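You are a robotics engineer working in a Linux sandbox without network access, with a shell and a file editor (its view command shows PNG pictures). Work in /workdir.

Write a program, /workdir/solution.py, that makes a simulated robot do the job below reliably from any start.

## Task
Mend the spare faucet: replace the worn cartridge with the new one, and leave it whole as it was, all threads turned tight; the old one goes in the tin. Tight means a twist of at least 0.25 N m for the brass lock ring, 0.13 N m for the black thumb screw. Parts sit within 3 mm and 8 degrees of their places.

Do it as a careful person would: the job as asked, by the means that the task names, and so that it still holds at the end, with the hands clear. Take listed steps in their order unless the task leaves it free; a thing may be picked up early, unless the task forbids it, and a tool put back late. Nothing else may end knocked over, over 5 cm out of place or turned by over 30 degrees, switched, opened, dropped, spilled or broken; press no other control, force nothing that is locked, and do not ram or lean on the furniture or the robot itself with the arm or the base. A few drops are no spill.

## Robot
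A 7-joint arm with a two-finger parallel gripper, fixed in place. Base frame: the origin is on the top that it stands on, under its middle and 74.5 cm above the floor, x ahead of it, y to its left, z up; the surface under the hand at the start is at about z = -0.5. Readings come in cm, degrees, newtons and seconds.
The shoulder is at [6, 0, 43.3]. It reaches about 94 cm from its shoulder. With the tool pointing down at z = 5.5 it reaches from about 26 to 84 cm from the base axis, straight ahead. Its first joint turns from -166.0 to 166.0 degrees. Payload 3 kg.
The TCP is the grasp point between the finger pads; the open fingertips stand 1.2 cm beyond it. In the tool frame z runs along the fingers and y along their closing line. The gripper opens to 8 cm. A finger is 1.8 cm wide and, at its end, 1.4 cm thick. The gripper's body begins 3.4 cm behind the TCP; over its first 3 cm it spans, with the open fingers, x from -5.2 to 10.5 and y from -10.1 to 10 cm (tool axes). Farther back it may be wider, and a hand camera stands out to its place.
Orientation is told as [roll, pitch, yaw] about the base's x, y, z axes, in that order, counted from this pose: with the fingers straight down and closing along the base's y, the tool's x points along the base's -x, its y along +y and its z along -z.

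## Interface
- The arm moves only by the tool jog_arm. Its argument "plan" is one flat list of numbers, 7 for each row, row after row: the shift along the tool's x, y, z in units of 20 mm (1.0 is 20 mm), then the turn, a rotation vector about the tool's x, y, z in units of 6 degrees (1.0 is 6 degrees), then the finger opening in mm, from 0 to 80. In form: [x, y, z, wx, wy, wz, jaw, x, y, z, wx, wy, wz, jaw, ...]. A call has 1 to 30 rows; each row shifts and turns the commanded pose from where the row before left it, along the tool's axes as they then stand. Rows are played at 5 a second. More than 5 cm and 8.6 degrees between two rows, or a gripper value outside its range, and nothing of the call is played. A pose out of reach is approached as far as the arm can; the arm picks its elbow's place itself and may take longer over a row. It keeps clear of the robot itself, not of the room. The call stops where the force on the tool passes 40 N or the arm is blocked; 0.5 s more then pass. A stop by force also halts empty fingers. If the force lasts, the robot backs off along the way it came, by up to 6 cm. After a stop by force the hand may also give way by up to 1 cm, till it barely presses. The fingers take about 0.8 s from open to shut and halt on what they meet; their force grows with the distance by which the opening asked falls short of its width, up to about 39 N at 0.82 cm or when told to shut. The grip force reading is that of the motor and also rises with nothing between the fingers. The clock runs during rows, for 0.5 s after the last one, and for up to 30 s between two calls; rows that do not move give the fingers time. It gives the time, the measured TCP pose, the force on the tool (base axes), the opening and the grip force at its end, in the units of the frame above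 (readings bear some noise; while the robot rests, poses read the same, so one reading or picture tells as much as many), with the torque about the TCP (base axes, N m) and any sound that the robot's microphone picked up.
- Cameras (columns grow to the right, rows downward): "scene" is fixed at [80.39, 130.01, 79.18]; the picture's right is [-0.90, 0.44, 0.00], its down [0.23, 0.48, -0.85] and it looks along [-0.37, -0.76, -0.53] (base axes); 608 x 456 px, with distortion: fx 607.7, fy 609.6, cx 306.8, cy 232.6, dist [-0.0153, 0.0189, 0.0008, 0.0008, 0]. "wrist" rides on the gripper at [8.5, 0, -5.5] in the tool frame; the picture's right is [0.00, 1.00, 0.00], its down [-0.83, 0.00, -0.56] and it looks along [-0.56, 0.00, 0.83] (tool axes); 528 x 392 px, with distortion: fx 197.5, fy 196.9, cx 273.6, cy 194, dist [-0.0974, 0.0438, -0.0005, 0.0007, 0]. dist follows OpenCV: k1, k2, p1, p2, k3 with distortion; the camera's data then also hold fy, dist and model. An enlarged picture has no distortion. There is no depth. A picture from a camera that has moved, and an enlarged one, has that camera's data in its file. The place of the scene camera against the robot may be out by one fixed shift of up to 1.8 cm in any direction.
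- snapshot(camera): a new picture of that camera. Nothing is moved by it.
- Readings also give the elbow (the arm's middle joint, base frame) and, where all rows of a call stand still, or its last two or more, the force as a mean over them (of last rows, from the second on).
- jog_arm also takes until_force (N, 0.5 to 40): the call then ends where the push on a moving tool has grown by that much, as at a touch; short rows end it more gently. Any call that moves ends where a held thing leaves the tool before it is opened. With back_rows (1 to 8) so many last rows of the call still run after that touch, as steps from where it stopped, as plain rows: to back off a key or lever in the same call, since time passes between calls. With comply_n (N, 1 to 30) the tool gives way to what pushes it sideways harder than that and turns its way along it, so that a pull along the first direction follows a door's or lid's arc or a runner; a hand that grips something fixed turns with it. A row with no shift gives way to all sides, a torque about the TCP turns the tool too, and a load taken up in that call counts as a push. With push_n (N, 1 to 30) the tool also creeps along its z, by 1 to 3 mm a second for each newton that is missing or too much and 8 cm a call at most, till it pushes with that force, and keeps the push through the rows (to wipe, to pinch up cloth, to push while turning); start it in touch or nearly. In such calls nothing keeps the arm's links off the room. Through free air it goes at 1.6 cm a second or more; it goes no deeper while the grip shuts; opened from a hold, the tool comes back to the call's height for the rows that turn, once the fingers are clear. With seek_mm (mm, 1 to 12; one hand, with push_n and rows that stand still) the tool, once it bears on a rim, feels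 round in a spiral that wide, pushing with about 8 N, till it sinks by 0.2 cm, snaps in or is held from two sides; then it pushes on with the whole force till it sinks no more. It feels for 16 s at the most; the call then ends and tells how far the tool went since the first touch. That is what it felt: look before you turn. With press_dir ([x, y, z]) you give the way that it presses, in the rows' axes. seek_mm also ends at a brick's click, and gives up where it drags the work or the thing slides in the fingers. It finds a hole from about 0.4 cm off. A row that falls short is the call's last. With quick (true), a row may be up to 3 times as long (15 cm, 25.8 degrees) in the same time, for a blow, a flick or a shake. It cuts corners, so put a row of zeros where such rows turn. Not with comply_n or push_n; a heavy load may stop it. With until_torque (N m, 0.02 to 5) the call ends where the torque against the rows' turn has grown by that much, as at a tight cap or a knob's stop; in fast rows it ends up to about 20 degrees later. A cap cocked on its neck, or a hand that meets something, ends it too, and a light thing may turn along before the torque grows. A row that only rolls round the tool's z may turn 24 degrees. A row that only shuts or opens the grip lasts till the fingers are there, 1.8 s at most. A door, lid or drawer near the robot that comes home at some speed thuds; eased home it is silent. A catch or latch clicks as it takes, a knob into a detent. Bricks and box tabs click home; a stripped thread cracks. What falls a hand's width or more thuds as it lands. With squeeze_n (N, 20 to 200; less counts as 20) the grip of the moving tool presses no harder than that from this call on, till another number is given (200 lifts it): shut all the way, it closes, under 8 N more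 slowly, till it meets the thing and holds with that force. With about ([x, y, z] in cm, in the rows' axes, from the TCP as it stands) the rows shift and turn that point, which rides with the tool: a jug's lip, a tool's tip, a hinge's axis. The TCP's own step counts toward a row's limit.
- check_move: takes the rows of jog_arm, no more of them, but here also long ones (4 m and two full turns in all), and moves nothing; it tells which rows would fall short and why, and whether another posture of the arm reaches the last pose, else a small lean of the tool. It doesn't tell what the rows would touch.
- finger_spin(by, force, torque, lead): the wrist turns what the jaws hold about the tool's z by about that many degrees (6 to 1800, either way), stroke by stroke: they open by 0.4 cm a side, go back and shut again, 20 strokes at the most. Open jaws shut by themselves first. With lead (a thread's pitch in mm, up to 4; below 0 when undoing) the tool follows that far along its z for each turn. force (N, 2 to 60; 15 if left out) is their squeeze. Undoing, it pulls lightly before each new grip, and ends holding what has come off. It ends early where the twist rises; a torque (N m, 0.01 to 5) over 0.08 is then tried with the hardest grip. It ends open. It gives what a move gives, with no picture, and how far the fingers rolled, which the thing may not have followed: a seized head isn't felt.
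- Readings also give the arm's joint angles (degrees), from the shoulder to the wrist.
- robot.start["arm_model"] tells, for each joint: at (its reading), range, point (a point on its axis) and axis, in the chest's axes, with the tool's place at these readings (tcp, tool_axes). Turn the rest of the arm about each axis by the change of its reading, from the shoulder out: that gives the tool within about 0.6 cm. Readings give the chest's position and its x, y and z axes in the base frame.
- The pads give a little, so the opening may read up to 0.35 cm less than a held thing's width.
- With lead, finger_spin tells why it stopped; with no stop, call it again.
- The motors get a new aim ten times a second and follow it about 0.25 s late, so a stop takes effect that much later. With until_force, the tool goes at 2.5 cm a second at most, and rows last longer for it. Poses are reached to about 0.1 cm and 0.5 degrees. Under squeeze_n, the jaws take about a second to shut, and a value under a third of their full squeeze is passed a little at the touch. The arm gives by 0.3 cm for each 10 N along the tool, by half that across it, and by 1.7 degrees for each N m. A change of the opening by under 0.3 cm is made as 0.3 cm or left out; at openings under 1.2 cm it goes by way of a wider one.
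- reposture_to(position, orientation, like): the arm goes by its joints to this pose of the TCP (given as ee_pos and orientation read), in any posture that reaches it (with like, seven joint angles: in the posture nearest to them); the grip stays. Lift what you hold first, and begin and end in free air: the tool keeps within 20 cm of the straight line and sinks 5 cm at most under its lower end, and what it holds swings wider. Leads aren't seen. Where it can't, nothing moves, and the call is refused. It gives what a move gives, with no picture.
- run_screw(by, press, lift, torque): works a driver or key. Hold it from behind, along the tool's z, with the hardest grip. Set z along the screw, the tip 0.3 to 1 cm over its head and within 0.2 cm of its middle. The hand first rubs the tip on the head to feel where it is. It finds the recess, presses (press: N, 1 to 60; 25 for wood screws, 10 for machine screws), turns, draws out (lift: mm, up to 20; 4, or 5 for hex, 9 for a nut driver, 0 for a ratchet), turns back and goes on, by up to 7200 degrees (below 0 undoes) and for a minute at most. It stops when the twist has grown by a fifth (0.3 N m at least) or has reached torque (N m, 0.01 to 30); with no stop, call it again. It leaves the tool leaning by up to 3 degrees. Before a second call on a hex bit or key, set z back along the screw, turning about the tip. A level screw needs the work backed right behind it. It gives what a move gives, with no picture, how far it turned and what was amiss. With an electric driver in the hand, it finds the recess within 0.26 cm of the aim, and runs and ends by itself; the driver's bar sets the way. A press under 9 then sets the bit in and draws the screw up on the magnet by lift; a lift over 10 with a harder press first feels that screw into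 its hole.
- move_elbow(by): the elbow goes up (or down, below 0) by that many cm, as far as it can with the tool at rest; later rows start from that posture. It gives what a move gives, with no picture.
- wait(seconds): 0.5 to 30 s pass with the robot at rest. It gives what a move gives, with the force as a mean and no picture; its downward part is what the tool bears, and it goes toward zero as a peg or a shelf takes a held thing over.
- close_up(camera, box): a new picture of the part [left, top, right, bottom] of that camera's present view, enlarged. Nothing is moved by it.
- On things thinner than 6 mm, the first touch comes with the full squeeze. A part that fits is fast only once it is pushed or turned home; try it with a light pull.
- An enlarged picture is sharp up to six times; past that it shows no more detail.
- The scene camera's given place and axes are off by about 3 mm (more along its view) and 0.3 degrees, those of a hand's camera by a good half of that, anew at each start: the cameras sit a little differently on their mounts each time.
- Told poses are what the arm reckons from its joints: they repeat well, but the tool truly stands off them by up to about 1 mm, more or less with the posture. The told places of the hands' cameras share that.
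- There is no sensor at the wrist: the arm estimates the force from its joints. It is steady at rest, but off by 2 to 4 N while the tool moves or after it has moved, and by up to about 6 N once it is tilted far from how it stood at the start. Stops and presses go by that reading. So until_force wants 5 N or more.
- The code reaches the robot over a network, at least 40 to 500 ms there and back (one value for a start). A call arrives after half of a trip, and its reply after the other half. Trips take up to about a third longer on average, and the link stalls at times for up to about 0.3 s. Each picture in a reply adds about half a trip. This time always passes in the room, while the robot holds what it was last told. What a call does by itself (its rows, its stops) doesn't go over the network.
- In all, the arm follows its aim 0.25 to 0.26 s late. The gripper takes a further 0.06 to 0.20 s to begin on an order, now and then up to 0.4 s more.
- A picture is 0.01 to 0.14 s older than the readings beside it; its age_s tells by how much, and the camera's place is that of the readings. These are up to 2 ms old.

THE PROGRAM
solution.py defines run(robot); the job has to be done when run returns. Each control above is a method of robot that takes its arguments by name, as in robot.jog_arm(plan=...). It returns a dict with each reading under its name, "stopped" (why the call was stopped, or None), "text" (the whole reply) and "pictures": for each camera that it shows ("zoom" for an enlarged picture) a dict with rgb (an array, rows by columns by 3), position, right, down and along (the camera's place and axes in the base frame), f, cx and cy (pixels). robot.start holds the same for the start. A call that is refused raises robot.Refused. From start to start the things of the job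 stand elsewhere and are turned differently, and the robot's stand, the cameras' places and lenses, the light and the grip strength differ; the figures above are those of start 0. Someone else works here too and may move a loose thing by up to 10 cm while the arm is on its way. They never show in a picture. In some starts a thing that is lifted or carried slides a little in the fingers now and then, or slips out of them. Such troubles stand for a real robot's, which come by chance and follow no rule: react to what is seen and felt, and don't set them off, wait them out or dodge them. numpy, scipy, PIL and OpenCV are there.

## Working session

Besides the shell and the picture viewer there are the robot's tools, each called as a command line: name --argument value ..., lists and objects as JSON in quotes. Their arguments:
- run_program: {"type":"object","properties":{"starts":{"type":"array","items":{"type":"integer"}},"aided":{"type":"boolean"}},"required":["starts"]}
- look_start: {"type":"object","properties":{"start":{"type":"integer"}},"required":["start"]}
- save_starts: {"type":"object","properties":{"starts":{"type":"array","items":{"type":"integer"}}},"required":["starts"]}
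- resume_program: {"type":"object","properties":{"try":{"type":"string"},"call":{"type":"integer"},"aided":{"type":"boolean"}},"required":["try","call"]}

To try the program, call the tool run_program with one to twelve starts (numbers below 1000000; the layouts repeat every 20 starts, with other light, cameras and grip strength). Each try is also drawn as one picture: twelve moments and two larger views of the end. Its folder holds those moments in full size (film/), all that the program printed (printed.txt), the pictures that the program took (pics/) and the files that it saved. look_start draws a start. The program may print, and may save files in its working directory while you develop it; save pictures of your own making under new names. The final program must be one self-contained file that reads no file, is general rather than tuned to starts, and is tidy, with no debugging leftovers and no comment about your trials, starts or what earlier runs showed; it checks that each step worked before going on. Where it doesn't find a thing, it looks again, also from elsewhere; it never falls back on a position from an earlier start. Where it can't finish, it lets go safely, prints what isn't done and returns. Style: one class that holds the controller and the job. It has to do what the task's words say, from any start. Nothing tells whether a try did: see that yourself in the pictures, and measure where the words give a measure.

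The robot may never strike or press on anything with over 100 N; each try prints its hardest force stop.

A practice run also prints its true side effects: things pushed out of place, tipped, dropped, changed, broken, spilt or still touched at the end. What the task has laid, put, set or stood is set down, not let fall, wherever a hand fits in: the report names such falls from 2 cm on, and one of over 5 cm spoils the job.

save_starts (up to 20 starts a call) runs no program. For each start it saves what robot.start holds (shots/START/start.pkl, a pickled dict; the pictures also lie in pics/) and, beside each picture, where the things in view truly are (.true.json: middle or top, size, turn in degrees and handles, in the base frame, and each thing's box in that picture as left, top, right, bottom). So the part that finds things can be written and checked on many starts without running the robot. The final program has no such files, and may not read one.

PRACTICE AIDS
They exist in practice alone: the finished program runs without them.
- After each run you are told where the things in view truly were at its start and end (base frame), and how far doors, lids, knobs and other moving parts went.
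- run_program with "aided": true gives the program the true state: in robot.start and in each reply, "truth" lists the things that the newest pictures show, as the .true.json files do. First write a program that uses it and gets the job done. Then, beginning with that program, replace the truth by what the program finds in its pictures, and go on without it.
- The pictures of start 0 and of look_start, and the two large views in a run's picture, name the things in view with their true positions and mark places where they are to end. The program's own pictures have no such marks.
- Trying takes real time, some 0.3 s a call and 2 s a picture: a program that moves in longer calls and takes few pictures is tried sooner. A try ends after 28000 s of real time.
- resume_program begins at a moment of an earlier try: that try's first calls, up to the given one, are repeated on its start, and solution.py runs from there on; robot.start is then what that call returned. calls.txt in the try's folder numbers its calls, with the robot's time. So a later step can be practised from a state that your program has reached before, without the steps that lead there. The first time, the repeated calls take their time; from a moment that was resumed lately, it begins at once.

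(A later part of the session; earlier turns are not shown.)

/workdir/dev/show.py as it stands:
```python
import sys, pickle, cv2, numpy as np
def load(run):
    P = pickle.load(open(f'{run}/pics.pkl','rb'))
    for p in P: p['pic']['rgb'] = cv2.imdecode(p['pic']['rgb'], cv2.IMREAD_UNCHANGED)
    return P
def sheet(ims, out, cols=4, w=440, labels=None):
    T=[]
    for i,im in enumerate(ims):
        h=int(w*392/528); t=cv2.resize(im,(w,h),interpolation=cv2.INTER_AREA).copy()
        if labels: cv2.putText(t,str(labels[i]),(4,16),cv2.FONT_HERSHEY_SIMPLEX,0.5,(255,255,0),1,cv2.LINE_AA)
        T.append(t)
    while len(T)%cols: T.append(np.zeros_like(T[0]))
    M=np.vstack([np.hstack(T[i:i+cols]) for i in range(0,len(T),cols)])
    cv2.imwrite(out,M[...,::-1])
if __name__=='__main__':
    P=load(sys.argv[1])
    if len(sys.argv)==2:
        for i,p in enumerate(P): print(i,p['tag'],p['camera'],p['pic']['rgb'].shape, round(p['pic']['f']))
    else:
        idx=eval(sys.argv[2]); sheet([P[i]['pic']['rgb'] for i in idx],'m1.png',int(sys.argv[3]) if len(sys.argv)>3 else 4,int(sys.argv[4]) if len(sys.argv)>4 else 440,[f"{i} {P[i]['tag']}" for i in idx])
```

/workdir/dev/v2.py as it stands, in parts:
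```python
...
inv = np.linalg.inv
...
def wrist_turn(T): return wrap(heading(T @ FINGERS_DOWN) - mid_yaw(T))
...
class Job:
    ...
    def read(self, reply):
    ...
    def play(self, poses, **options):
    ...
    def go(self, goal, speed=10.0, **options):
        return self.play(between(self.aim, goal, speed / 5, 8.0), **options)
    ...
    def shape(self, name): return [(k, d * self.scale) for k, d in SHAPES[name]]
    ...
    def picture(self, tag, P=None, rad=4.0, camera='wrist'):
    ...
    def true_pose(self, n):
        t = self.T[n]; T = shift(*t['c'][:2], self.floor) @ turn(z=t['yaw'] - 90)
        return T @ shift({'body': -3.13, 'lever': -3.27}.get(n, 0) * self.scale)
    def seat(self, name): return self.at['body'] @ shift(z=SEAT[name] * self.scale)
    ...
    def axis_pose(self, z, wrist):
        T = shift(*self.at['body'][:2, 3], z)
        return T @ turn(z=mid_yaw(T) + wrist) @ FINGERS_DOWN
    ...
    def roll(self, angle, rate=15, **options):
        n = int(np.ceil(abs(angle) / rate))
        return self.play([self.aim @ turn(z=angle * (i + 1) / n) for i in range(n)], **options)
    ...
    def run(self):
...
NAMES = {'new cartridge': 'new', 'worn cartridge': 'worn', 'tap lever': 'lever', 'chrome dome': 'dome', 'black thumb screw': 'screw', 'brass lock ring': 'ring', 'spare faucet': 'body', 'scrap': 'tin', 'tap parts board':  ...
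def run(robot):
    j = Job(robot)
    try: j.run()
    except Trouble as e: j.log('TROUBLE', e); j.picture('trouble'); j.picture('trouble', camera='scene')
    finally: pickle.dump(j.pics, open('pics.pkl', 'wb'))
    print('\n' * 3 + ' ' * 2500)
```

```bash
cd /workdir && cat >> dev/show.py << 'EOF'
def pick(items, cols=4, w=440):
    ims=[];lab=[]
    for run,tag,*k in items:
        P=[p for p in load('runs/'+run) if p['tag']==tag]
        if not P: continue
        p=P[k[0] if k else -1]; ims.append(p['pic']['rgb']); lab.append(run[4:]+' '+tag)
    sheet(ims,'m1.png',cols,w,lab)
EOF
cd /workdir && python3 -c "
import sys; sys.path.insert(0,'dev')
from show import *
pick([('020_start10','trouble',1),('020_start4','tight ring'),('020_start4','fitted dome'),('020_start11','fitted dome'),('020_start11','tight ring'),('020_start3','fitted dome'),('020_start11','lost lever'),('020_start16','fitted new')])
"; grep -v '^ *$' runs/020_start10/printed.txt | tail -3;  tail -8 runs/020_start10/calls.txt; for s in 4 11 7 14; do echo == $s; grep -E 'tighten|twist|touch|seek' runs/020_start$s/printed.txt | cut -c1-150 | tail -12; done
```

```text
39 !! STOP stopped in row 3: the arm was blocked (forearm on something outside); the commanded pose is now the measured one []
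39 TROUBLE stopped on the way
16 32.1 s close_up
17 32.8 s check_move
18 35.9 s jog_arm
19 36.3 s close_up
20 36.9 s check_move
21 39.1 s jog_arm
22 39.5 s snapshot
23 40.1 s snapshot
== 4
333    twist 0.06 0.07 0.04 0.02
347 tighten 2 [-0.06, -0.13, -0.2] -0.13 [9.6, 11.3] 156.0 -129.0
349    twist -0.2 -0.18 -0.22 0.02
362 tighten 3 [-0.13, -0.04, 0.13] -0.01 [9.5, 11.2] -52.0 -129.0
364    twist 0.13 0.09 -0.21 0.34
378 tighten 4 [0.14, -0.04, 0.06] 0.05 [9.5, 11.2] 163.0 -129.0
380    twist 0.06 -0.13 -0.17 0.23
398 tighten 5 [0.55, 0.4, 0.16, 0.06, -0.04, 0.41, 0.67, 0.54] 0.34 [9.5, 11.2] 152.0 -137.0
400    twist 0.54 0.4 -0.13 0.67
422 touch dome 1.81 err [-0.09 -0.07] [11.2, 13.9] 0
451 touch lever 1.73 err [-0.05  0.1 ] [13.9, 16.6] 0
468 seek 1.41 [0.27, -0.45, -0.3] None
== 11
321    twist 0.07 0.06 -0.02 0.09
335 tighten 2 [0.04, 0.08, 0.14] 0.09 [9.4, 11.1] -147.0 -143.0
337    twist 0.14 0.08 0.11 0.03
350 tighten 3 [0.05, -0.07, 0.02] -0.0 [9.3, 11.0] 5.0 -144.0
352    twist 0.02 -0.01 0.02 0.0
369 tighten 4 [0.6, 0.58, 0.58, 0.49, 0.3, 0.08, 0.21, 0.77] 0.45 [9.2, 11.0] -137.0 -144.0
371    twist 0.77 0.64 0.1 0.67
385 tighten 5 [0.45, 0.66, 0.72] 0.61 [9.2, 11.0] -142.0 -148.0
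387    twist 0.72 0.68 -0.02 0.74
408 touch dome 1.82 err [-0.03 -0.02] [10.7, 13.9] 3
444 touch lever 1.37 err [0.06 0.04] [13.4, 16.2] 0
449 seek 1.04 [-0.11, 0.0, -0.33] stopped in row 3: it sank and bears again, or is held from two sides; the commanded pose is now the measured one
== 7
404 tighten 2 [0.02, 0.0, 0.06] 0.03 [10.1, 11.8] -136.0 -144.0
405    twist 0.06 0.06 0.04 0.02
420 tighten 3 [0.1, -0.02, 0.05] 0.04 [10.0, 11.7] 15.0 -144.0
422    twist 0.05 0.0 0.06 -0.01
436 tighten 4 [0.07, 0.03, -0.07] 0.01 [9.9, 11.7] 166.0 -144.0
438    twist -0.07 -0.05 -0.06 -0.01
457 tighten 5 [0.1, 0.16, 0.14, -0.03, 0.29, 0.59, 0.77] 0.29 [9.8, 11.6] -50.0 -144.0
459    twist 0.77 0.64 0.05 0.72
484 touch dome 0.6 err [-0.05  0.  ] [9.8, 12.6] 0
511 touch lever 0.08 err [-0.06  0.  ] [12.6, 15.4] 0
530 tighten 0 [-0.02, 0.09, 0.14] 0.07 [13.6, 16.0] 38.0 -144.0
532    twist 0.14 0.14 -0.05 0.19
== 14
465 tighten 4 [0.17, 0.22, 0.15, 0.25, 0.29, 0.18, 0.26, 0.23] 0.22 [9.2, 10.9] -125.0 -146.0
466    twist 0.23 0.23 0.18 0.05
482 tighten 5 [0.48, 0.41, 0.52, 0.81] 0.55 [9.1, 10.8] 88.0 -147.0
484    twist 0.81 0.55 0.0 0.81
509 touch dome 0.12 err [ 0.11 -0.  ] [9.1, 11.8] 0
536 touch lever 0.01 err [0.02 0.07] [11.9, 14.6] 0
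558 tighten 0 [0.21, 0.24, 0.07, 0.22, 0.21, 0.12, 0.19, 0.19] 0.18 [12.8, 15.2] 52.0 -147.0
561    twist 0.19 0.19 0.18 0.01
579 tighten 1 [0.2, 0.14, 0.09, 0.14, 0.16, 0.21, 0.2, 0.05] 0.15 [12.8, 15.2] -172.0 -147.0
581    twist 0.05 0.06 0.08 -0.03
600 tighten 2 [0.19, 0.23, 0.21, 0.22, 0.25, 0.26, 0.16, 0.21] 0.22 [12.7, 15.1] -36.0 -147.0
603    twist 0.14 0.14 0.23 -0.09
```

View /workdir/m1.png

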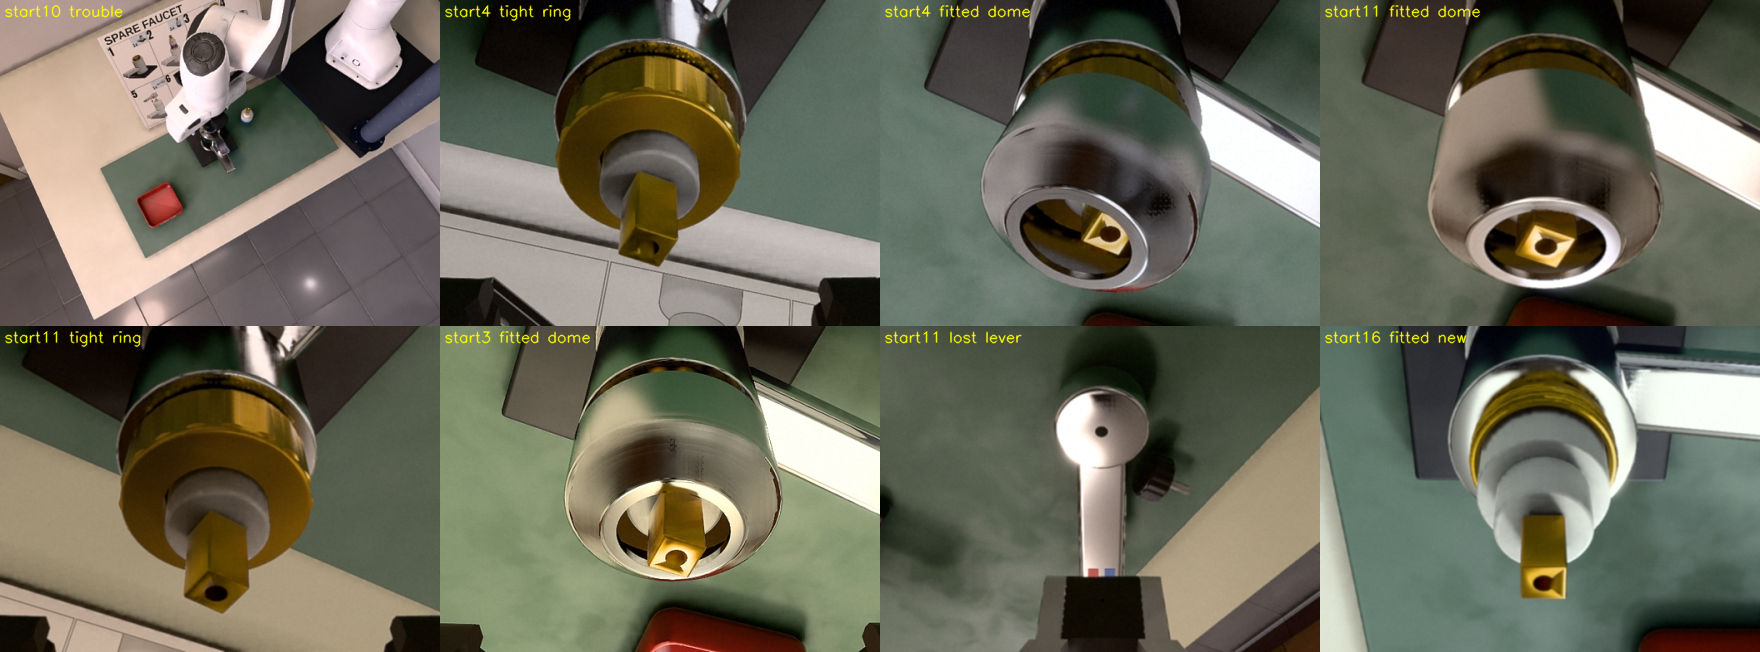

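```bash
cd /workdir && ls runs/020_start10/film; cat dev/lay.py; python3 -c "
import cv2; i=cv2.imread('runs/020_start10/film.png'); print(i.shape); h=i.shape[0]; cv2.imwrite('m1.png', i[int(h*0.55):])"
```

```text
00_0s.png
01_3s.png
02_3s.png
03_11s.png
04_20s.png
05_28s.png
06_28s.png
07_33s.png
08_39s.png
09_40s.png
10_40s.png
11_41s.png
import json,pickle,numpy as np
from scipy.spatial.transform import Rotation as Rot
from scipy.optimize import least_squares
for i in range(20):
    T={}
    for c in ('scene','wrist'):
        for t in json.load(open(f'shots/{i}/pics/000_{c}.true.json'))['things']: T[t['name']]=t
    A=np.array(T['chrome dome']['centre'][:2]); u=T['scrap']['yaw']+180; a=np.radians(u); M=np.array([[np.cos(a),np.sin(a)],[-np.sin(a),np.cos(a)]])
    f=lambda p:np.round(M@(np.array(p[:2])-A),1)
    r=lambda p:round(float(np.hypot(p[0]-6,p[1])),1)
    C=T['new cartridge']['centre']
    print(i,'u',u,'az-u',round(np.degrees(np.arctan2(A[1],A[0]-6))-u),'rA',r(A),'cart',f(C),r(C),'plate gap',round(float(np.hypot(max(0,C[0]-14.5),max(0,C[1]-21))),1),'tin',f(T['scrap']['top']),r(T['scrap']['top']),'corner',f([14.5,21]),'board',f(T['tap parts board']['centre']) if 'tap parts board' in T else '', 'leaf',(f(T['tap leaflet']['centre']),T['tap leaflet']['size']) if 'tap leaflet' in T else '')
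m=pickle.load(open('shots/0/start.pkl','rb'))['arm_model']
at=np.array(m['at']);pt=np.array(m['point'])+[0,0,43.31];ax=np.array(m['axis']);rg=np.array(m['range'])
def fk(q):
    R=np.array(m['tool_axes']).T;p=np.array(m['tcp'])+[0,0,43.31]
    for j in range(6,-1,-1):
        Q=Rot.from_rotvec(ax[j]*(q[j]-at[j]),degrees=True).as_matrix();R=Q@R;p=pt[j]+Q@(p-pt[j])
    return p,R
for z in (1.5,7,12,17,20,25):
    out=[]
    for r in (18,20,22,24,26,28,30,33,70,74,76,78,80,82):
        def e(x):
            p,R=fk([0,x[0],0,x[1],0,x[2],0]);return [p[0]-6-r,p[2]-z,R[0,2]*50,(R[2,2]+1)*50]
        s=least_squares(e,[20,140,20]); out.append(f"{r}:{np.round(s.x).astype(int).tolist() if s.cost<1e-2 else 'x'}".replace(' ',''))
    print(z,*out)
(1000, 1280, 3)
```

View /workdir/m1.png

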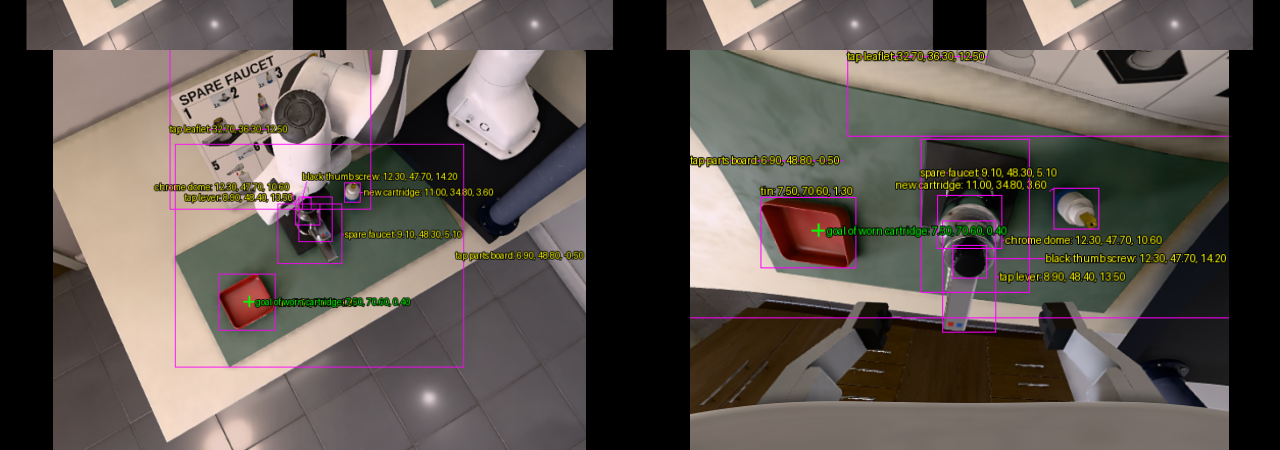

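```bash
cd /workdir && python3 - << 'EOF'
s=open('dev/v2.py').read()
s=s[:s.index('def run(robot)')]+'''
def run(robot):
    j = Job(robot)
    def p(t): print(t, round(j.state['clock']), j.state['ee_pos'], round(wrist_turn(j.tool)), j.state['joint angles'], j.state['elbow'], j.state['stopped'])
    j.state = dict(j.state, stopped=None); p('start')
    j.floor = 0; j.scale = 1; j.at['body'] = j.true_pose('dome')
    for z, w in [(30, 0), (30, -60), (30, 0), (30, 60), (30, 0), (20, 0), (20, -60), (20, 60), (20, -90), (20, 90), (20, 0)]:
        j.go(j.axis_pose(z, w)); p((z, w))
    j.read(robot.move_elbow(by=20)); p('elbow')
    for k in range(3):
        j.play([j.aim] * 10); p('still')
    for z, w in [(20, 110), (20, 0), (20, -110), (20, 0)]:
        j.go(j.axis_pose(z, w)); p((z, w))
    print(robot.start['arm_model']['range'])
'''
open('solution.py','w').write(s)
EOF
```

```text
(no output)
```

run_program --starts '[10]' --aided true

```text
start 10: the program ran to its end; ended at 61 s after 19 calls; force stops 0; side effects: none; picture: runs/021_start10/film.png
truly, at the start (base frame, cm): new cartridge middle [11.0, 34.8, 3.6], turned -148.0 degrees; tap lever middle [8.9, 48.4, 13.5], turned -102.0 degrees; chrome dome middle [12.3, 47.7, 10.6], turned -102.0 degrees; black thumb screw middle [12.3, 47.7, 14.2], turned -110.0 degrees; scrap top [7.5, 70.6, 0.4], turned -102.0 degrees; spare faucet middle [9.1, 48.3, 5.1], turned -102.0 degrees; tap parts board middle [6.9, 48.8, -0.5], turned -102.0 degrees
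truly, at the end (base frame, cm): new cartridge middle [11.0, 34.8, 3.6], turned -148.0 degrees; tap lever middle [8.9, 48.4, 13.5], turned -102.0 degrees; chrome dome middle [12.3, 47.7, 10.6], turned -102.0 degrees; black thumb screw middle [12.3, 47.7, 14.2], turned -110.0 degrees; scrap top [7.5, 70.6, 0.4], turned -102.0 degrees; spare faucet middle [9.1, 48.3, 5.1], turned -102.0 degrees; tap parts board middle [6.9, 48.8, -0.5], turned -102.0 degrees; tap leaflet middle [32.7, 36.3, 12.5], turned -104.0 degrees; tin middle [7.5, 70.6, 1.3], turned -102.0 degrees
start 0 [-9.59, 43.98, 33.36] -155 [60.8, -8.8, 48.8, 141.1, 9.4, 45.1, 102.6] [0.89, 3.51, 75.4] None
(30, 0) 4 [12.34, 47.68, 30.01] 0 [55.0, 0.2, 27.4, 139.9, 0.3, 40.0, -45.6] [7.19, 8.3, 74.91] None
(30, -60) 6 [12.24, 47.67, 29.98] -60 [54.5, 0.1, 28.0, 140.1, 0.0, 39.6, 15.2] [7.09, 8.2, 74.9] None
(30, 0) 9 [12.23, 47.67, 29.93] 0 [53.8, 0.2, 28.7, 140.0, 0.2, 39.8, -45.4] [7.21, 8.31, 74.91] None
(30, 60) 11 [12.26, 47.67, 29.96] 60 [53.1, 0.2, 29.4, 140.0, 0.0, 39.8, -105.2] [7.09, 8.32, 74.9] None
(30, 0) 14 [12.22, 47.66, 29.94] 0 [52.7, 0.2, 29.8, 140.1, -0.1, 39.7, -44.8] [7.09, 8.32, 74.9] None
(20, 0) 16 [12.22, 47.72, 19.97] 0 [58.2, 15.2, 22.5, 140.8, -13.4, 25.6, -35.5] [11.49, 15.01, 71.8] None
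(20, -60) 18 [12.23, 47.69, 19.94] -60 [67.7, 14.3, 13.7, 141.2, -7.9, 24.9, 20.7] [10.1, 15.21, 71.89] None
(20, 60) 22 [12.21, 47.72, 19.98] 60 [47.2, 16.9, 32.7, 140.5, -20.7, 26.6, -90.1] [13.5, 14.6, 71.5] None
(20, -90) 27 [12.23, 47.7, 19.95] -90 [71.6, 14.1, 10.1, 141.2, -6.0, 24.8, 49.4] [9.5, 15.21, 71.99] None
(20, 90) 33 [12.2, 47.69, 19.97] 90 [41.8, 18.1, 37.7, 140.2, -24.7, 27.3, -117.6] [14.61, 14.4, 71.3] None
(20, 0) 36 [12.32, 47.68, 20.0] 0 [56.9, 15.3, 23.7, 140.9, -14.0, 25.7, -35.1] [11.8, 14.88, 71.78] None
elbow 37 [12.31, 47.68, 20.0] 0 [56.9, 15.3, 23.7, 140.8, -14.1, 25.7, -35.3] [11.8, 14.88, 71.78] None
still 40 [12.31, 47.68, 20.0] 0 [56.9, 15.3, 23.7, 140.8, -14.1, 25.7, -35.3] [11.8, 14.88, 71.78] None
still 43 [12.31, 47.68, 20.0] 0 [56.9, 15.3, 23.7, 140.8, -14.1, 25.7, -35.3] [11.8, 14.88, 71.78] None
still 46 [12.31, 47.68, 20.0] 0 [56.9, 15.3, 23.7, 140.8, -14.1, 25.7, -35.3] [11.8, 14.88, 71.78] None
(20, 110) 50 [12.18, 47.65, 19.99] 110 [37.2, 19.4, 41.9, 139.9, -27.7, 28.3, -135.8] [15.6, 14.21, 71.1] None
(20, 0) 53 [12.22, 47.7, 19.99] 0 [58.4, 15.2, 22.3, 140.8, -12.7, 25.8, -36.1] [11.51, 14.98, 71.81] None
(20, -110) 57 [12.27, 47.68, 19.97] -110 [75.7, 14.0, 6.3, 141.1, -3.3, 24.9, 67.3] [8.99, 15.3, 72.01] None
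(20, 0) 61 [12.23, 47.67, 19.99] 0 [57.6, 15.2, 23.1, 140.9, -13.2, 25.6, -35.9] [11.6, 14.91, 71.78] None
[[-164.0, 164.0], [-99.0, 99.0], [-164.0, 164.0], [6.0, 174.0], [-164.0, 164.0], [-33.0, 179.0], [-209.0, 119.0]]
```

```bash
cd /workdir && cat > solution.py << 'EOF'
def run(robot):
    print({k: robot.start[k] for k in ('ee_pos','orientation','joint angles','elbow','contact_force')})
EOF
python3 - << 'EOF'
import pickle,numpy as np
for s in range(20):
    d=pickle.load(open(f'/workdir/shots/{s}/start.pkl','rb')); print(s,d['ee_pos'],d['orientation'],d['joint angles'],d['elbow'])
EOF
```

```text
0 [32.68, 42.07, 35.5] [-0.1, 0.0, -0.1] [57.1, -2.8, 0.5, 134.0, 0.0, 48.9, 57.7] [9.58, 5.61, 75.29]
1 [10.85, 54.6, 37.37] [0.0, 0.0, 0.0] [85.1, 3.6, -0.1, 122.9, 0.0, 53.5, 84.9] [6.9, 10.18, 74.3]
2 [41.13, -1.14, 40.42] [0.0, 0.0, 0.0] [13.7, -34.9, -15.1, 155.1, -10.0, 59.2, 6.4] [-4.71, -4.79, 73.79]
3 [20.02, 37.3, 32.9] [0.1, 0.0, 0.1] [68.3, -16.8, 1.2, 153.7, 0.5, 43.1, 68.9] [5.39, -1.09, 75.92]
4 [18.01, 39.67, 41.49] [0.0, 0.0, 0.1] [70.6, -22.1, 2.4, 144.3, 1.0, 57.8, 72.2] [4.32, -3.9, 75.7]
5 [33.64, 29.72, 32.7] [0.0, 0.0, 0.0] [44.8, -15.2, 2.4, 152.4, 0.9, 42.8, 46.4] [5.49, 0.0, 75.99]
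6 [15.07, 34.4, 37.1] [0.1, 0.0, 0.0] [72.8, -30.1, 2.5, 157.8, 1.6, 52.1, 74.0] [3.1, -8.21, 74.81]
7 [40.23, 27.11, 38.27] [0.0, 0.0, 0.0] [36.6, -15.6, 1.8, 143.3, 0.6, 52.2, 37.9] [5.4, -0.09, 76.02]
8 [17.55, 40.04, 33.19] [0.0, 0.1, -0.1] [71.9, -13.9, 2.1, 150.3, 0.8, 43.7, 73.4] [5.8, 0.5, 76.01]
9 [45.92, -15.69, 33.09] [0.0, 0.0, 0.1] [14.5, -14.5, -36.6, 147.9, -12.3, 44.5, -12.3] [5.79, -5.11, 75.61]
10 [-9.59, 43.98, 33.36] [0.0, 0.0, 0.0] [60.8, -8.8, 48.8, 141.1, 9.4, 45.1, 102.6] [0.89, 3.51, 75.4]
11 [47.04, 29.09, 40.62] [0.0, 0.0, 0.0] [32.1, -6.0, 3.2, 129.4, 0.4, 56.6, 35.0] [9.9, 2.99, 75.59]
12 [9.17, 49.73, 39.16] [0.0, 0.0, 0.0] [70.7, -6.0, 15.4, 131.5, 1.9, 54.3, 84.9] [5.5, 5.13, 75.6]
13 [35.93, 24.46, 36.16] [0.0, 0.0, 0.1] [36.0, -22.9, 3.3, 153.5, 1.7, 49.4, 37.9] [1.9, -2.4, 75.6]
14 [48.03, 28.74, 32.22] [0.0, 0.0, -0.1] [34.0, 2.0, 0.4, 133.6, 0.0, 44.5, 34.4] [13.69, 5.29, 74.6]
15 [47.54, 9.56, 40.9] [0.0, 0.0, 0.0] [11.5, -19.5, 1.4, 142.9, 0.6, 56.6, 12.5] [3.3, -0.29, 75.8]
16 [31.2, 41.55, 34.06] [0.0, 0.0, 0.0] [56.6, -3.5, 2.2, 137.2, 0.1, 46.2, 58.6] [9.21, 5.5, 75.29]
17 [41.67, 24.83, 34.28] [0.0, 0.0, 0.0] [32.9, -12.1, 1.9, 146.5, 0.6, 45.6, 34.4] [7.01, 1.0, 75.92]
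18 [33.72, 28.15, 34.7] [0.1, 0.0, 0.0] [44.0, -19.6, 1.5, 153.1, 0.8, 46.5, 44.8] [3.8, -1.79, 75.8]
19 [25.65, 31.9, 40.09] [0.0, -0.1, 0.2] [56.1, -28.8, 2.3, 152.1, 1.1, 56.7, 57.3] [1.29, -6.5, 75.0]
```

resume_program --try "020_start10" --call 21

```text
start 10: the program ran to its end; ended at 39 s after 0 calls; force stops 0; side effects: none; picture: runs/022_start10/film.png
truly, at the start (base frame, cm): new cartridge middle [11.0, 34.8, 3.6], turned -148.0 degrees; tap lever middle [8.9, 48.4, 13.5], turned -102.0 degrees; chrome dome middle [12.3, 47.7, 10.6], turned -102.0 degrees; black thumb screw middle [12.3, 47.7, 14.2], turned -110.0 degrees; scrap top [7.5, 70.6, 0.4], turned -102.0 degrees; spare faucet middle [9.1, 48.3, 5.1], turned -102.0 degrees; tap parts board middle [6.9, 48.8, -0.5], turned -102.0 degrees
truly, at the end (base frame, cm): new cartridge middle [11.0, 34.8, 3.6], turned -148.0 degrees; tap lever middle [8.9, 48.4, 13.5], turned -102.0 degrees; chrome dome middle [12.3, 47.7, 10.6], turned -102.0 degrees; black thumb screw middle [12.3, 47.7, 14.2], turned -110.0 degrees; scrap top [7.5, 70.6, 0.4], turned -102.0 degrees; spare faucet middle [9.1, 48.3, 5.1], turned -102.0 degrees; tap parts board middle [6.9, 48.8, -0.5], turned -102.0 degrees; tap leaflet middle [32.7, 36.3, 12.5], turned -104.0 degrees; tin middle [7.5, 70.6, 1.3], turned -102.0 degrees
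{'ee_pos': [12.13, 47.88, 20.19], 'orientation': [-0.1, 0.4, 178.3], 'joint angles': [16.6, 31.5, 61.6, 137.3, -50.0, 37.4, -60.8], 'elbow': [22.99, 12.6, 68.21], 'contact_force': [-1.5, 0.3, 0.4]}
```

```bash
cd /workdir && python3 -c "
import sys; sys.path.insert(0,'dev')
from show import *
pick([('020_start13','body',1),('020_start8','top'),('020_start3','before lever',1),('020_start8','placed dome'),('020_start13','before worn'),('020_start13','before new')],3,600)
"; grep LOST runs/020_start11/printed.txt | cut -c150-
```

```text
 'c': array([31.3, 29.5,  1.5]), 'rel': array([-2.95583181, -0.11434922,  8.86498632])} [28.6 30.5  1.1] 90
```

View /workdir/m1.png

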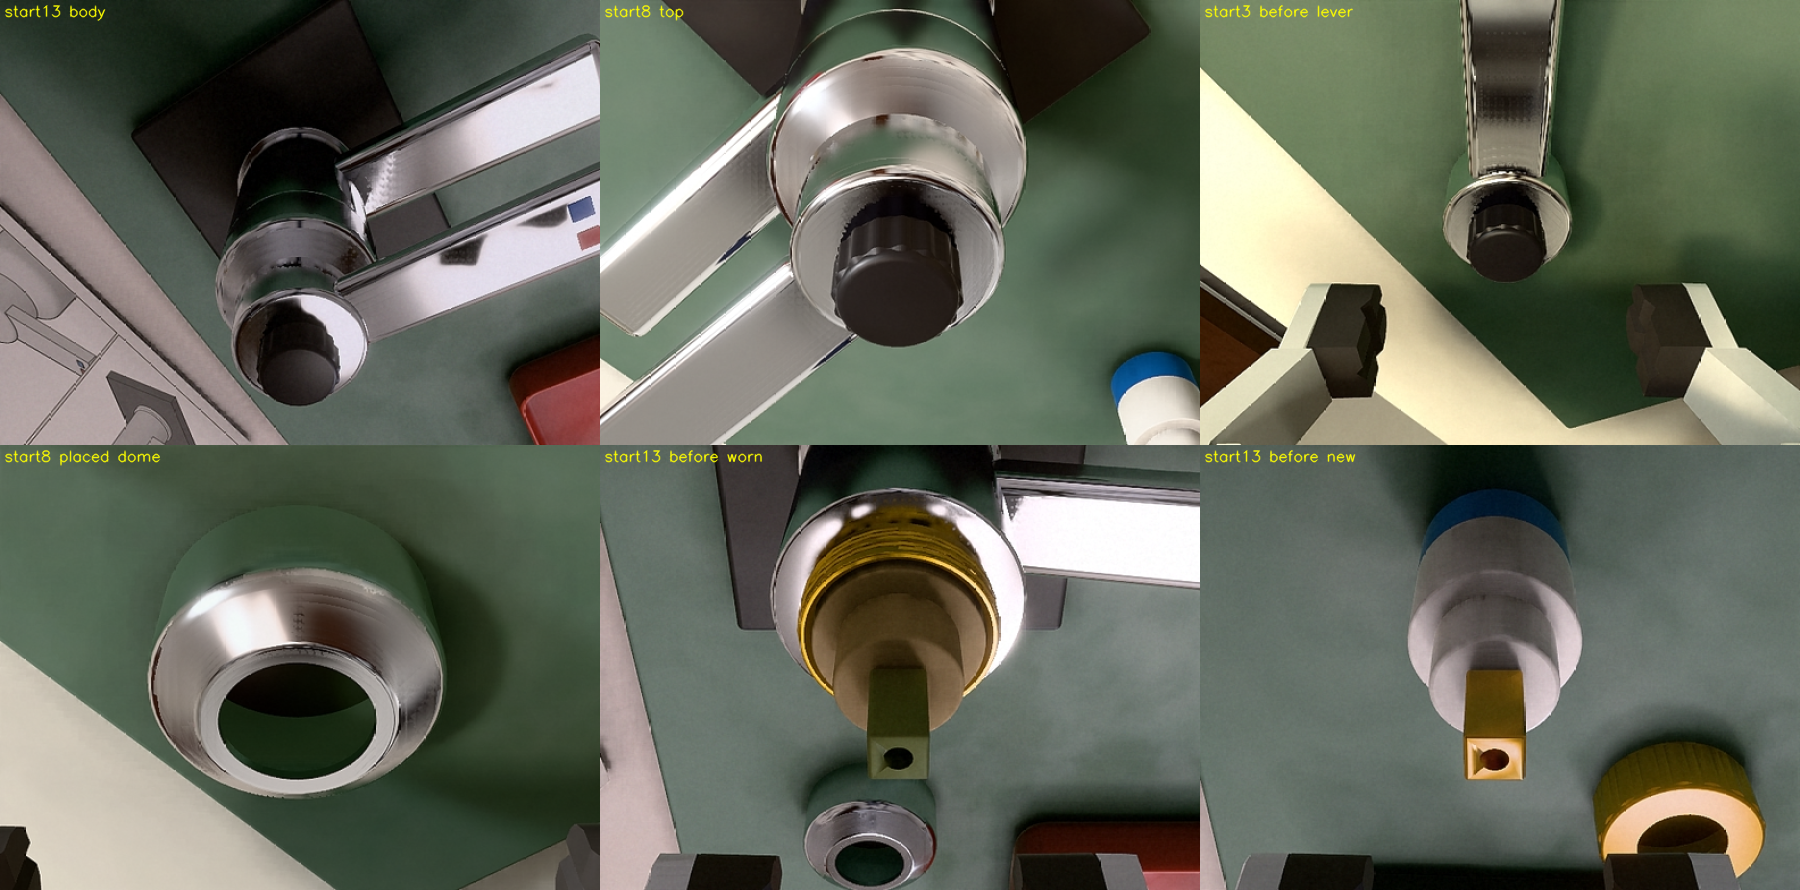

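```bash
cd /workdir && cat > dev/core.py << 'EOF'
from types import SimpleNamespace

import cv2
import numpy as np
from numpy.linalg import inv, norm
from scipy.ndimage import maximum_filter1d
from scipy.spatial.transform import Rotation

CREASE, OUTLINE, PLAIN, BLACK, BRASS, BLUE, RED, BARE, GREEN = range(9)

def shift(x=0.0, y=0.0, z=0.0):
    pose = np.eye(4)
    pose[:3, 3] = x, y, z
    return pose

def turn(x=0.0, y=0.0, z=0.0):
    pose = np.eye(4)
    pose[:3, :3] = cv2.Rodrigues(np.radians([x, y, z]))[0]
    return pose

def nudge(by):
    return shift(*by[:3]) @ turn(*by[3:6])

def apply(pose, points):
    return points @ np.swapaxes(pose[..., :3, :3], -1, -2) + pose[..., None, :3, 3]

def unit(vectors):
    return vectors / np.maximum(norm(vectors, axis=-1, keepdims=True), 1e-9)

def rotvec(pose):
    return Rotation.from_matrix(pose[:3, :3]).as_rotvec(degrees=True)

def loft(lower, upper, side=PLAIN, cap=PLAIN):
    lower, upper = np.array(lower, float), np.array(upper, float)
    along = np.roll(lower, -1, 0) - lower
    walls = unit(np.cross(along, upper - lower))
    axis = np.tile(unit(np.cross(along[0], along[1])), (len(walls), 1))
    marks = []

    def strew(starts, ends, first, second, kind, spacing=0.3):
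        for start, end, a, b in zip(starts, ends, first, second):
            count = max(1, round(norm(end - start) / spacing))
            marks.extend([*(start + (end - start) * (i + 0.5) / count), *unit(end - start), *a, *b, kind] for i in range(count))

    for rim, facing in ((lower, -axis), (upper, axis)):
        strew(rim, np.roll(rim, -1, 0), walls, facing, CREASE)
    strew(lower, upper, walls, np.roll(walls, 1, 0), CREASE if len(walls) == 4 else OUTLINE)
    few = slice(None, None, 1 if len(walls) == 4 else 2)
    if side != PLAIN:
        foot, head = ((rim + np.roll(rim, -1, 0))[few] / 2 for rim in (lower, upper))
        strew(foot, head, walls[few], walls[few], side, 0.6)
    if cap != PLAIN:
        inner = 0.8 * upper[few] + 0.2 * upper.mean(0)
        strew(inner, np.roll(inner, -1, 0), axis, axis, cap, 0.6)
    normals = np.vstack([walls, -axis[0], axis[0]])
    offsets = (normals * np.vstack([lower, lower[0], upper[0]])).sum(1)
    return SimpleNamespace(normals=normals, offsets=offsets, marks=np.array(marks))

def rod(z0, z1, r0, r1=None, **colours):
    angles = np.linspace(0, 2 * np.pi, max(12, round(20 * r0)), endpoint=False)
    return loft(*([(r * np.cos(a), r * np.sin(a), z) for a in angles] for z, r in ((z0, r0), (z1, r1 or r0))), **colours)

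def box(x0, x1, y0, y1, z0, z1, rise=0.0, **colours):
    return loft(*([(x0, y0, z), (x1, y0, z + rise), (x1, y1, z + rise), (x0, y1, z)] for z in (z0, z1)), **colours)

def hidden(points, eye, solids):
    """Which points the solids hide from the eye."""
    found = np.zeros(len(points), bool)
    for solid in solids:
        outside = points @ solid.normals.T - solid.offsets + 0.03
        leaving = (eye - points) @ solid.normals.T
        crossing = -outside / np.where(leaving == 0, 1e-9, leaving)
        found |= np.where(leaving < 0, crossing, 0).max(1) < np.where(leaving >= 0, crossing, 1).min(1)
    return found

def visible(solids, seen, others=()):
    """Marks of a shape, at pose `seen` in the camera's frame, that show in the picture."""
    eye = inv(seen)[:3, 3]
    marks = np.vstack([solid.marks for solid in solids])
    first, second = (((eye - marks[:, :3]) * marks[:, i:i + 3]).sum(1) > 0 for i in (6, 9))
    marks = marks[np.where(marks[:, 12] == OUTLINE, first ^ second, first | second)]
    for shape, pose in [(solids, seen), *others]:
        marks = marks[~hidden(apply(inv(pose) @ seen, marks[:, :3]), inv(pose)[:3, 3], shape)]
    return marks

def colour_maps(rgb):
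    hue, saturation, value = cv2.split(cv2.cvtColor(rgb, cv2.COLOR_RGB2HSV))
    green = (hue > 85) & (hue < 185) & (saturation > 0.13) & (value > 0.06)
    maps = np.zeros((GREEN + 1, *hue.shape), bool)
    maps[BLACK] = (value < 0.45) & (saturation * value < 0.08) & ~green
    maps[BRASS] = (hue > 22) & (hue < 80) & (saturation > 0.35)
    maps[BLUE] = (hue > 190) & (hue < 240) & (saturation > 0.45)
    maps[RED] = ((hue > 340) | (hue < 22)) & (saturation > 0.4)
    maps[BARE], maps[GREEN] = ~green, green
    return maps

def study(picture):
    camera = np.eye(4)
    camera[:3] = np.transpose([picture[key] for key in ('right', 'down', 'along', 'position')])
    rgb = cv2.GaussianBlur(np.float32(picture['rgb']) / 255, (0, 0), 0.9)
    slopes = [cv2.Sobel(np.sqrt(rgb + 0.03), cv2.CV_32F, *order) / 8 for order in ((1, 0), (0, 1))]
    return SimpleNamespace(camera=camera, focal=picture['f'], centre=np.array([picture['cx'], picture['cy']]),
                           size=np.array(rgb.shape[1::-1]), slopes=slopes, colours=colour_maps(rgb), rgb=picture['rgb'])

def project(view, points):
    return points[..., :2] / np.maximum(points[..., 2:], 0.1) * view.focal + view.centre

def trace(view, seen, marks):
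    """Pixels of marks, the directions across their edges, and which lie within the picture."""
    pixels = project(view, apply(seen, marks[:, :3]))
    along = unit(project(view, apply(seen, marks[:, :3] + 0.01 * marks[:, 3:6])) - pixels)
    return pixels, along[:, ::-1] * [1, -1], ((pixels > 2) & (pixels < view.size - 3)).all(1)

def edge_strength(slopes, across):
    x, y = across[..., :1], across[..., 1:]
    strength = np.maximum(norm(slopes[0] * x + slopes[1] * y, axis=-1) - 1.5 * norm(slopes[1] * x - slopes[0] * y, axis=-1), 0)
    return strength / (strength + 0.012)

def nearest_edges(view, pixels, across, spread):
    steps = np.arange(-2.5 * spread - 2, 2.5 * spread + 2, 0.5)
    probes = np.float32(pixels[:, None] + steps[:, None] * across[:, None])
    strength = edge_strength([cv2.remap(slope, probes, None, cv2.INTER_CUBIC) for slope in view.slopes], across[:, None])
    weights = strength * (strength == maximum_filter1d(strength, 5)) * np.exp(-0.5 * (steps / spread) ** 2)
    return (weights ** 3) @ steps / ((weights ** 3).sum(1) + 1e-9), weights.max(1)

def refine(sights, slack, spreads=(5, 4, 3, 2, 1.5, 1.5)):
    """sights: (view, solids, place(params) -> pose in the camera frame, others)"""
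    slack = np.array(slack, float)
    found = np.zeros(len(slack))
    for spread in spreads:
        rows, gaps, scores = [np.diag(1 / slack)], [-found / slack], []
        for view, solids, place, others in sights:
            seen = place(found)
            marks = visible(solids, seen, others)
            pixels, across, within = trace(view, seen, marks)
            kinds = marks[:, 12].astype(int)
            edge, face = within & (kinds <= OUTLINE), within & (kinds > OUTLINE)
            if edge.sum() < 10:
                scores.append((0, 0)); continue
            offsets, weights = nearest_edges(view, pixels[edge], across[edge], spread)
            moved = [project(view, apply(place(found + step), marks[edge, :3])) for step in np.eye(len(slack)) * 1e-4]
            rows.append(((moved - pixels[edge]) * across[edge]).sum(-1).T * 1e4 * np.sqrt(weights)[:, None] / spread / 1.5)
            gaps.append(offsets * np.sqrt(weights) / spread / 1.5)
            column, row = pixels[face].round().astype(int).T
            scores.append((weights.mean(), view.colours[kinds[face], row, column].sum() / max(face.sum(), 1)))
        found = found + np.linalg.lstsq(np.vstack(rows), np.concatenate(gaps), rcond=None)[0]
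    return found, np.mean(scores, 0)
EOF
cat > dev/dims.py << 'EOF'
from core import *
D0 = dict(px0=-5.3, px1=5.3, py=5.8, pz=0.8, fr=2.9, fz=1.2, br=2.6, bz=8.85, tr=1.95, tz=10.0, sx=11.5, sy=1.25, sz=6.3, srise=0.7, st=1.0,
          cr=1.65, c0=0.25, c1=1.5, c2=4.1, nr=1.15, nz=5.35, qw=0.48, qz=7.1, hr=0.23,
          rr=2.22, rz=1.72, rh=1.27, dr=2.6, dz=1.85, dr1=1.6, dz1=2.8, dh=1.27,
          lr=1.8, lz=2.0, hx=8.35, hy=1.0, hz=2.0, hrise=0.7, ht=0.6, mx=7.3, my=0.42, mw=0.27, kr=1.0, kz=2.4)
def shapes(D, s=1.0):
    d = SimpleNamespace(**D)
    def cart(a, b): return [rod(d.c0, d.c1, d.cr, side=a), rod(d.c1, d.c2, d.cr, side=b, cap=b), rod(d.c2, d.nz, d.nr, side=b, cap=b), box(-d.qw, d.qw, -d.qw, d.qw, d.nz, d.qz, side=BRASS), rod(d.qz - 0.2, d.qz, d.hr)]
    k = d.hrise / (d.hx - 1.5); mz = d.hz + k * (d.mx - d.mw - 1.5) + 0.01
    return dict(
        body=[box(d.px0, d.px1, -d.py, d.py, 0, d.pz, cap=BLACK), rod(d.pz, d.fz, d.fr), rod(d.fz, d.bz, d.br), rod(d.bz, d.tz, d.tr, side=BRASS), box(2.2, d.sx, -d.sy, d.sy, d.sz - d.st, d.sz, d.srise, cap=BARE)],
        new=cart(BLUE, BARE), worn=cart(BRASS, BRASS),
        ring=[rod(0, d.rz, d.rr, side=BRASS, cap=BRASS), rod(1.3, d.rz, d.rh)],
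        dome=[rod(0, d.dz, d.dr), rod(d.dz, d.dz1, d.dr, d.dr1, side=BARE), rod(2.3, d.dz1, d.dh)],
        lever=[rod(0, d.lz, d.lr, cap=BARE), box(1.5, d.hx, -d.hy, d.hy, d.hz - d.ht, d.hz, d.hrise, cap=BARE)] + [box(d.mx - d.mw, d.mx + d.mw, y - d.mw, y + d.mw, mz - 0.2, mz, 2 * d.mw * k, cap=c) for y, c in ((d.my, BLUE), (-d.my, RED))],
        screw=[rod(0, 1.3, 0.2), rod(1.3, d.kz, d.kr, side=BLACK, cap=BLACK)])
SEAT = {'body': 0, 'worn': 6.2, 'new': 6.2, 'ring': 9.05, 'dome': 8.88, 'lever': 11.85, 'screw': 12.5}
def moved(solids, pose):
    R = unit(pose[:3, :3]); out = []
    for s in solids:
        m = s.marks.copy(); m[:, :3] = apply(pose, m[:, :3]); m[:, 3:12] = (m[:, 3:12].reshape(-1, 3) @ R.T).reshape(-1, 9)
        n = s.normals @ R.T
        out.append(SimpleNamespace(normals=n, offsets=s.offsets * norm(pose[:3, 0]) + n @ pose[:3, 3], marks=m))
    return out
def stack(S, names, seat=SEAT): return [s for n in names for s in moved(S[n], shift(z=seat[n]))]
def scaled(s): return np.diag([s, s, s, 1.0])
def hand(width):
    w = width / 2
    return [box(-3.2, 4, -10.2, 10.2, -11, -3.5), box(-.9, .9, w, w + 1.4, -1, 1.2), box(-.9, .9, -w - 1.4, -w, -1, 1.2), box(-1, 1, w + .6, w + 3, -3.4, -1), box(-1, 1, -w - 3, -w - .6, -3.4, -1)]
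def draw(view, solids, seen, others=(), k=2, im=None):
    if im is None: im = cv2.resize(view.rgb, None, fx=k, fy=k, interpolation=cv2.INTER_CUBIC)
    m = visible(solids, seen, others); m = m[m[:, 12] <= OUTLINE]
    for p in project(view, apply(seen, m[:, :3])):
        if abs(p).max() < 2000: cv2.circle(im, tuple(int(v) for v in ((p + 0.5) * k - 0.5) * 16), 26, (255, 0, 255), -1, cv2.LINE_AA, 4)
    return im
EOF
cat > dev/t1.py << 'EOF'
from dims import *; from show import *
import time
S = shapes(D0); ims=[]
for run in ['020_start13','020_start8']:
    P = load('../runs/'+run); B=[p for p in P if p['tag']=='body']; V=[study(p['pic']) for p in B]; T=B[0]['at']['body']
    s0=(B[0]['at']['dome'][2,3]-T[2,3])/8.88
    M=stack(S,['body','dome','lever','screw'])
    sights=[(v,M,(lambda p,v=v: inv(v.camera@nudge(p[7:]))@T@nudge(p)@scaled(s0+p[6])),()) for v in V]
    t=time.time(); p,sc=refine(sights,[1,1,1,.01,.01,5,.05,.2,.2,.2,.2,.2,.2],(8,6,5,4,3,2,1.5,1.5)); print(p.round(3),sc,s0,time.time()-t)
    ims+=[draw(v,M,pl(p)) for v,M,pl,_ in (sights[0],sights[2],sights[4])]
sheet(ims,'../m1.png',3,640)
EOF
cd dev && python3 t1.py
```

```text
[ 0.     0.093 -0.324  0.001 -0.004 -0.17   0.018  0.028  0.062  0.035
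  0.293 -0.007 -0.017] [0.62726107 0.97313839] 0.9845890410958902 0.44785213470458984
[-0.024 -0.045 -0.011 -0.003 -0.003  0.418 -0.     0.01  -0.005 -0.003
  0.213  0.127  0.082] [0.62551889 0.97949843] 1.0188356164383563 0.43082356452941895
```

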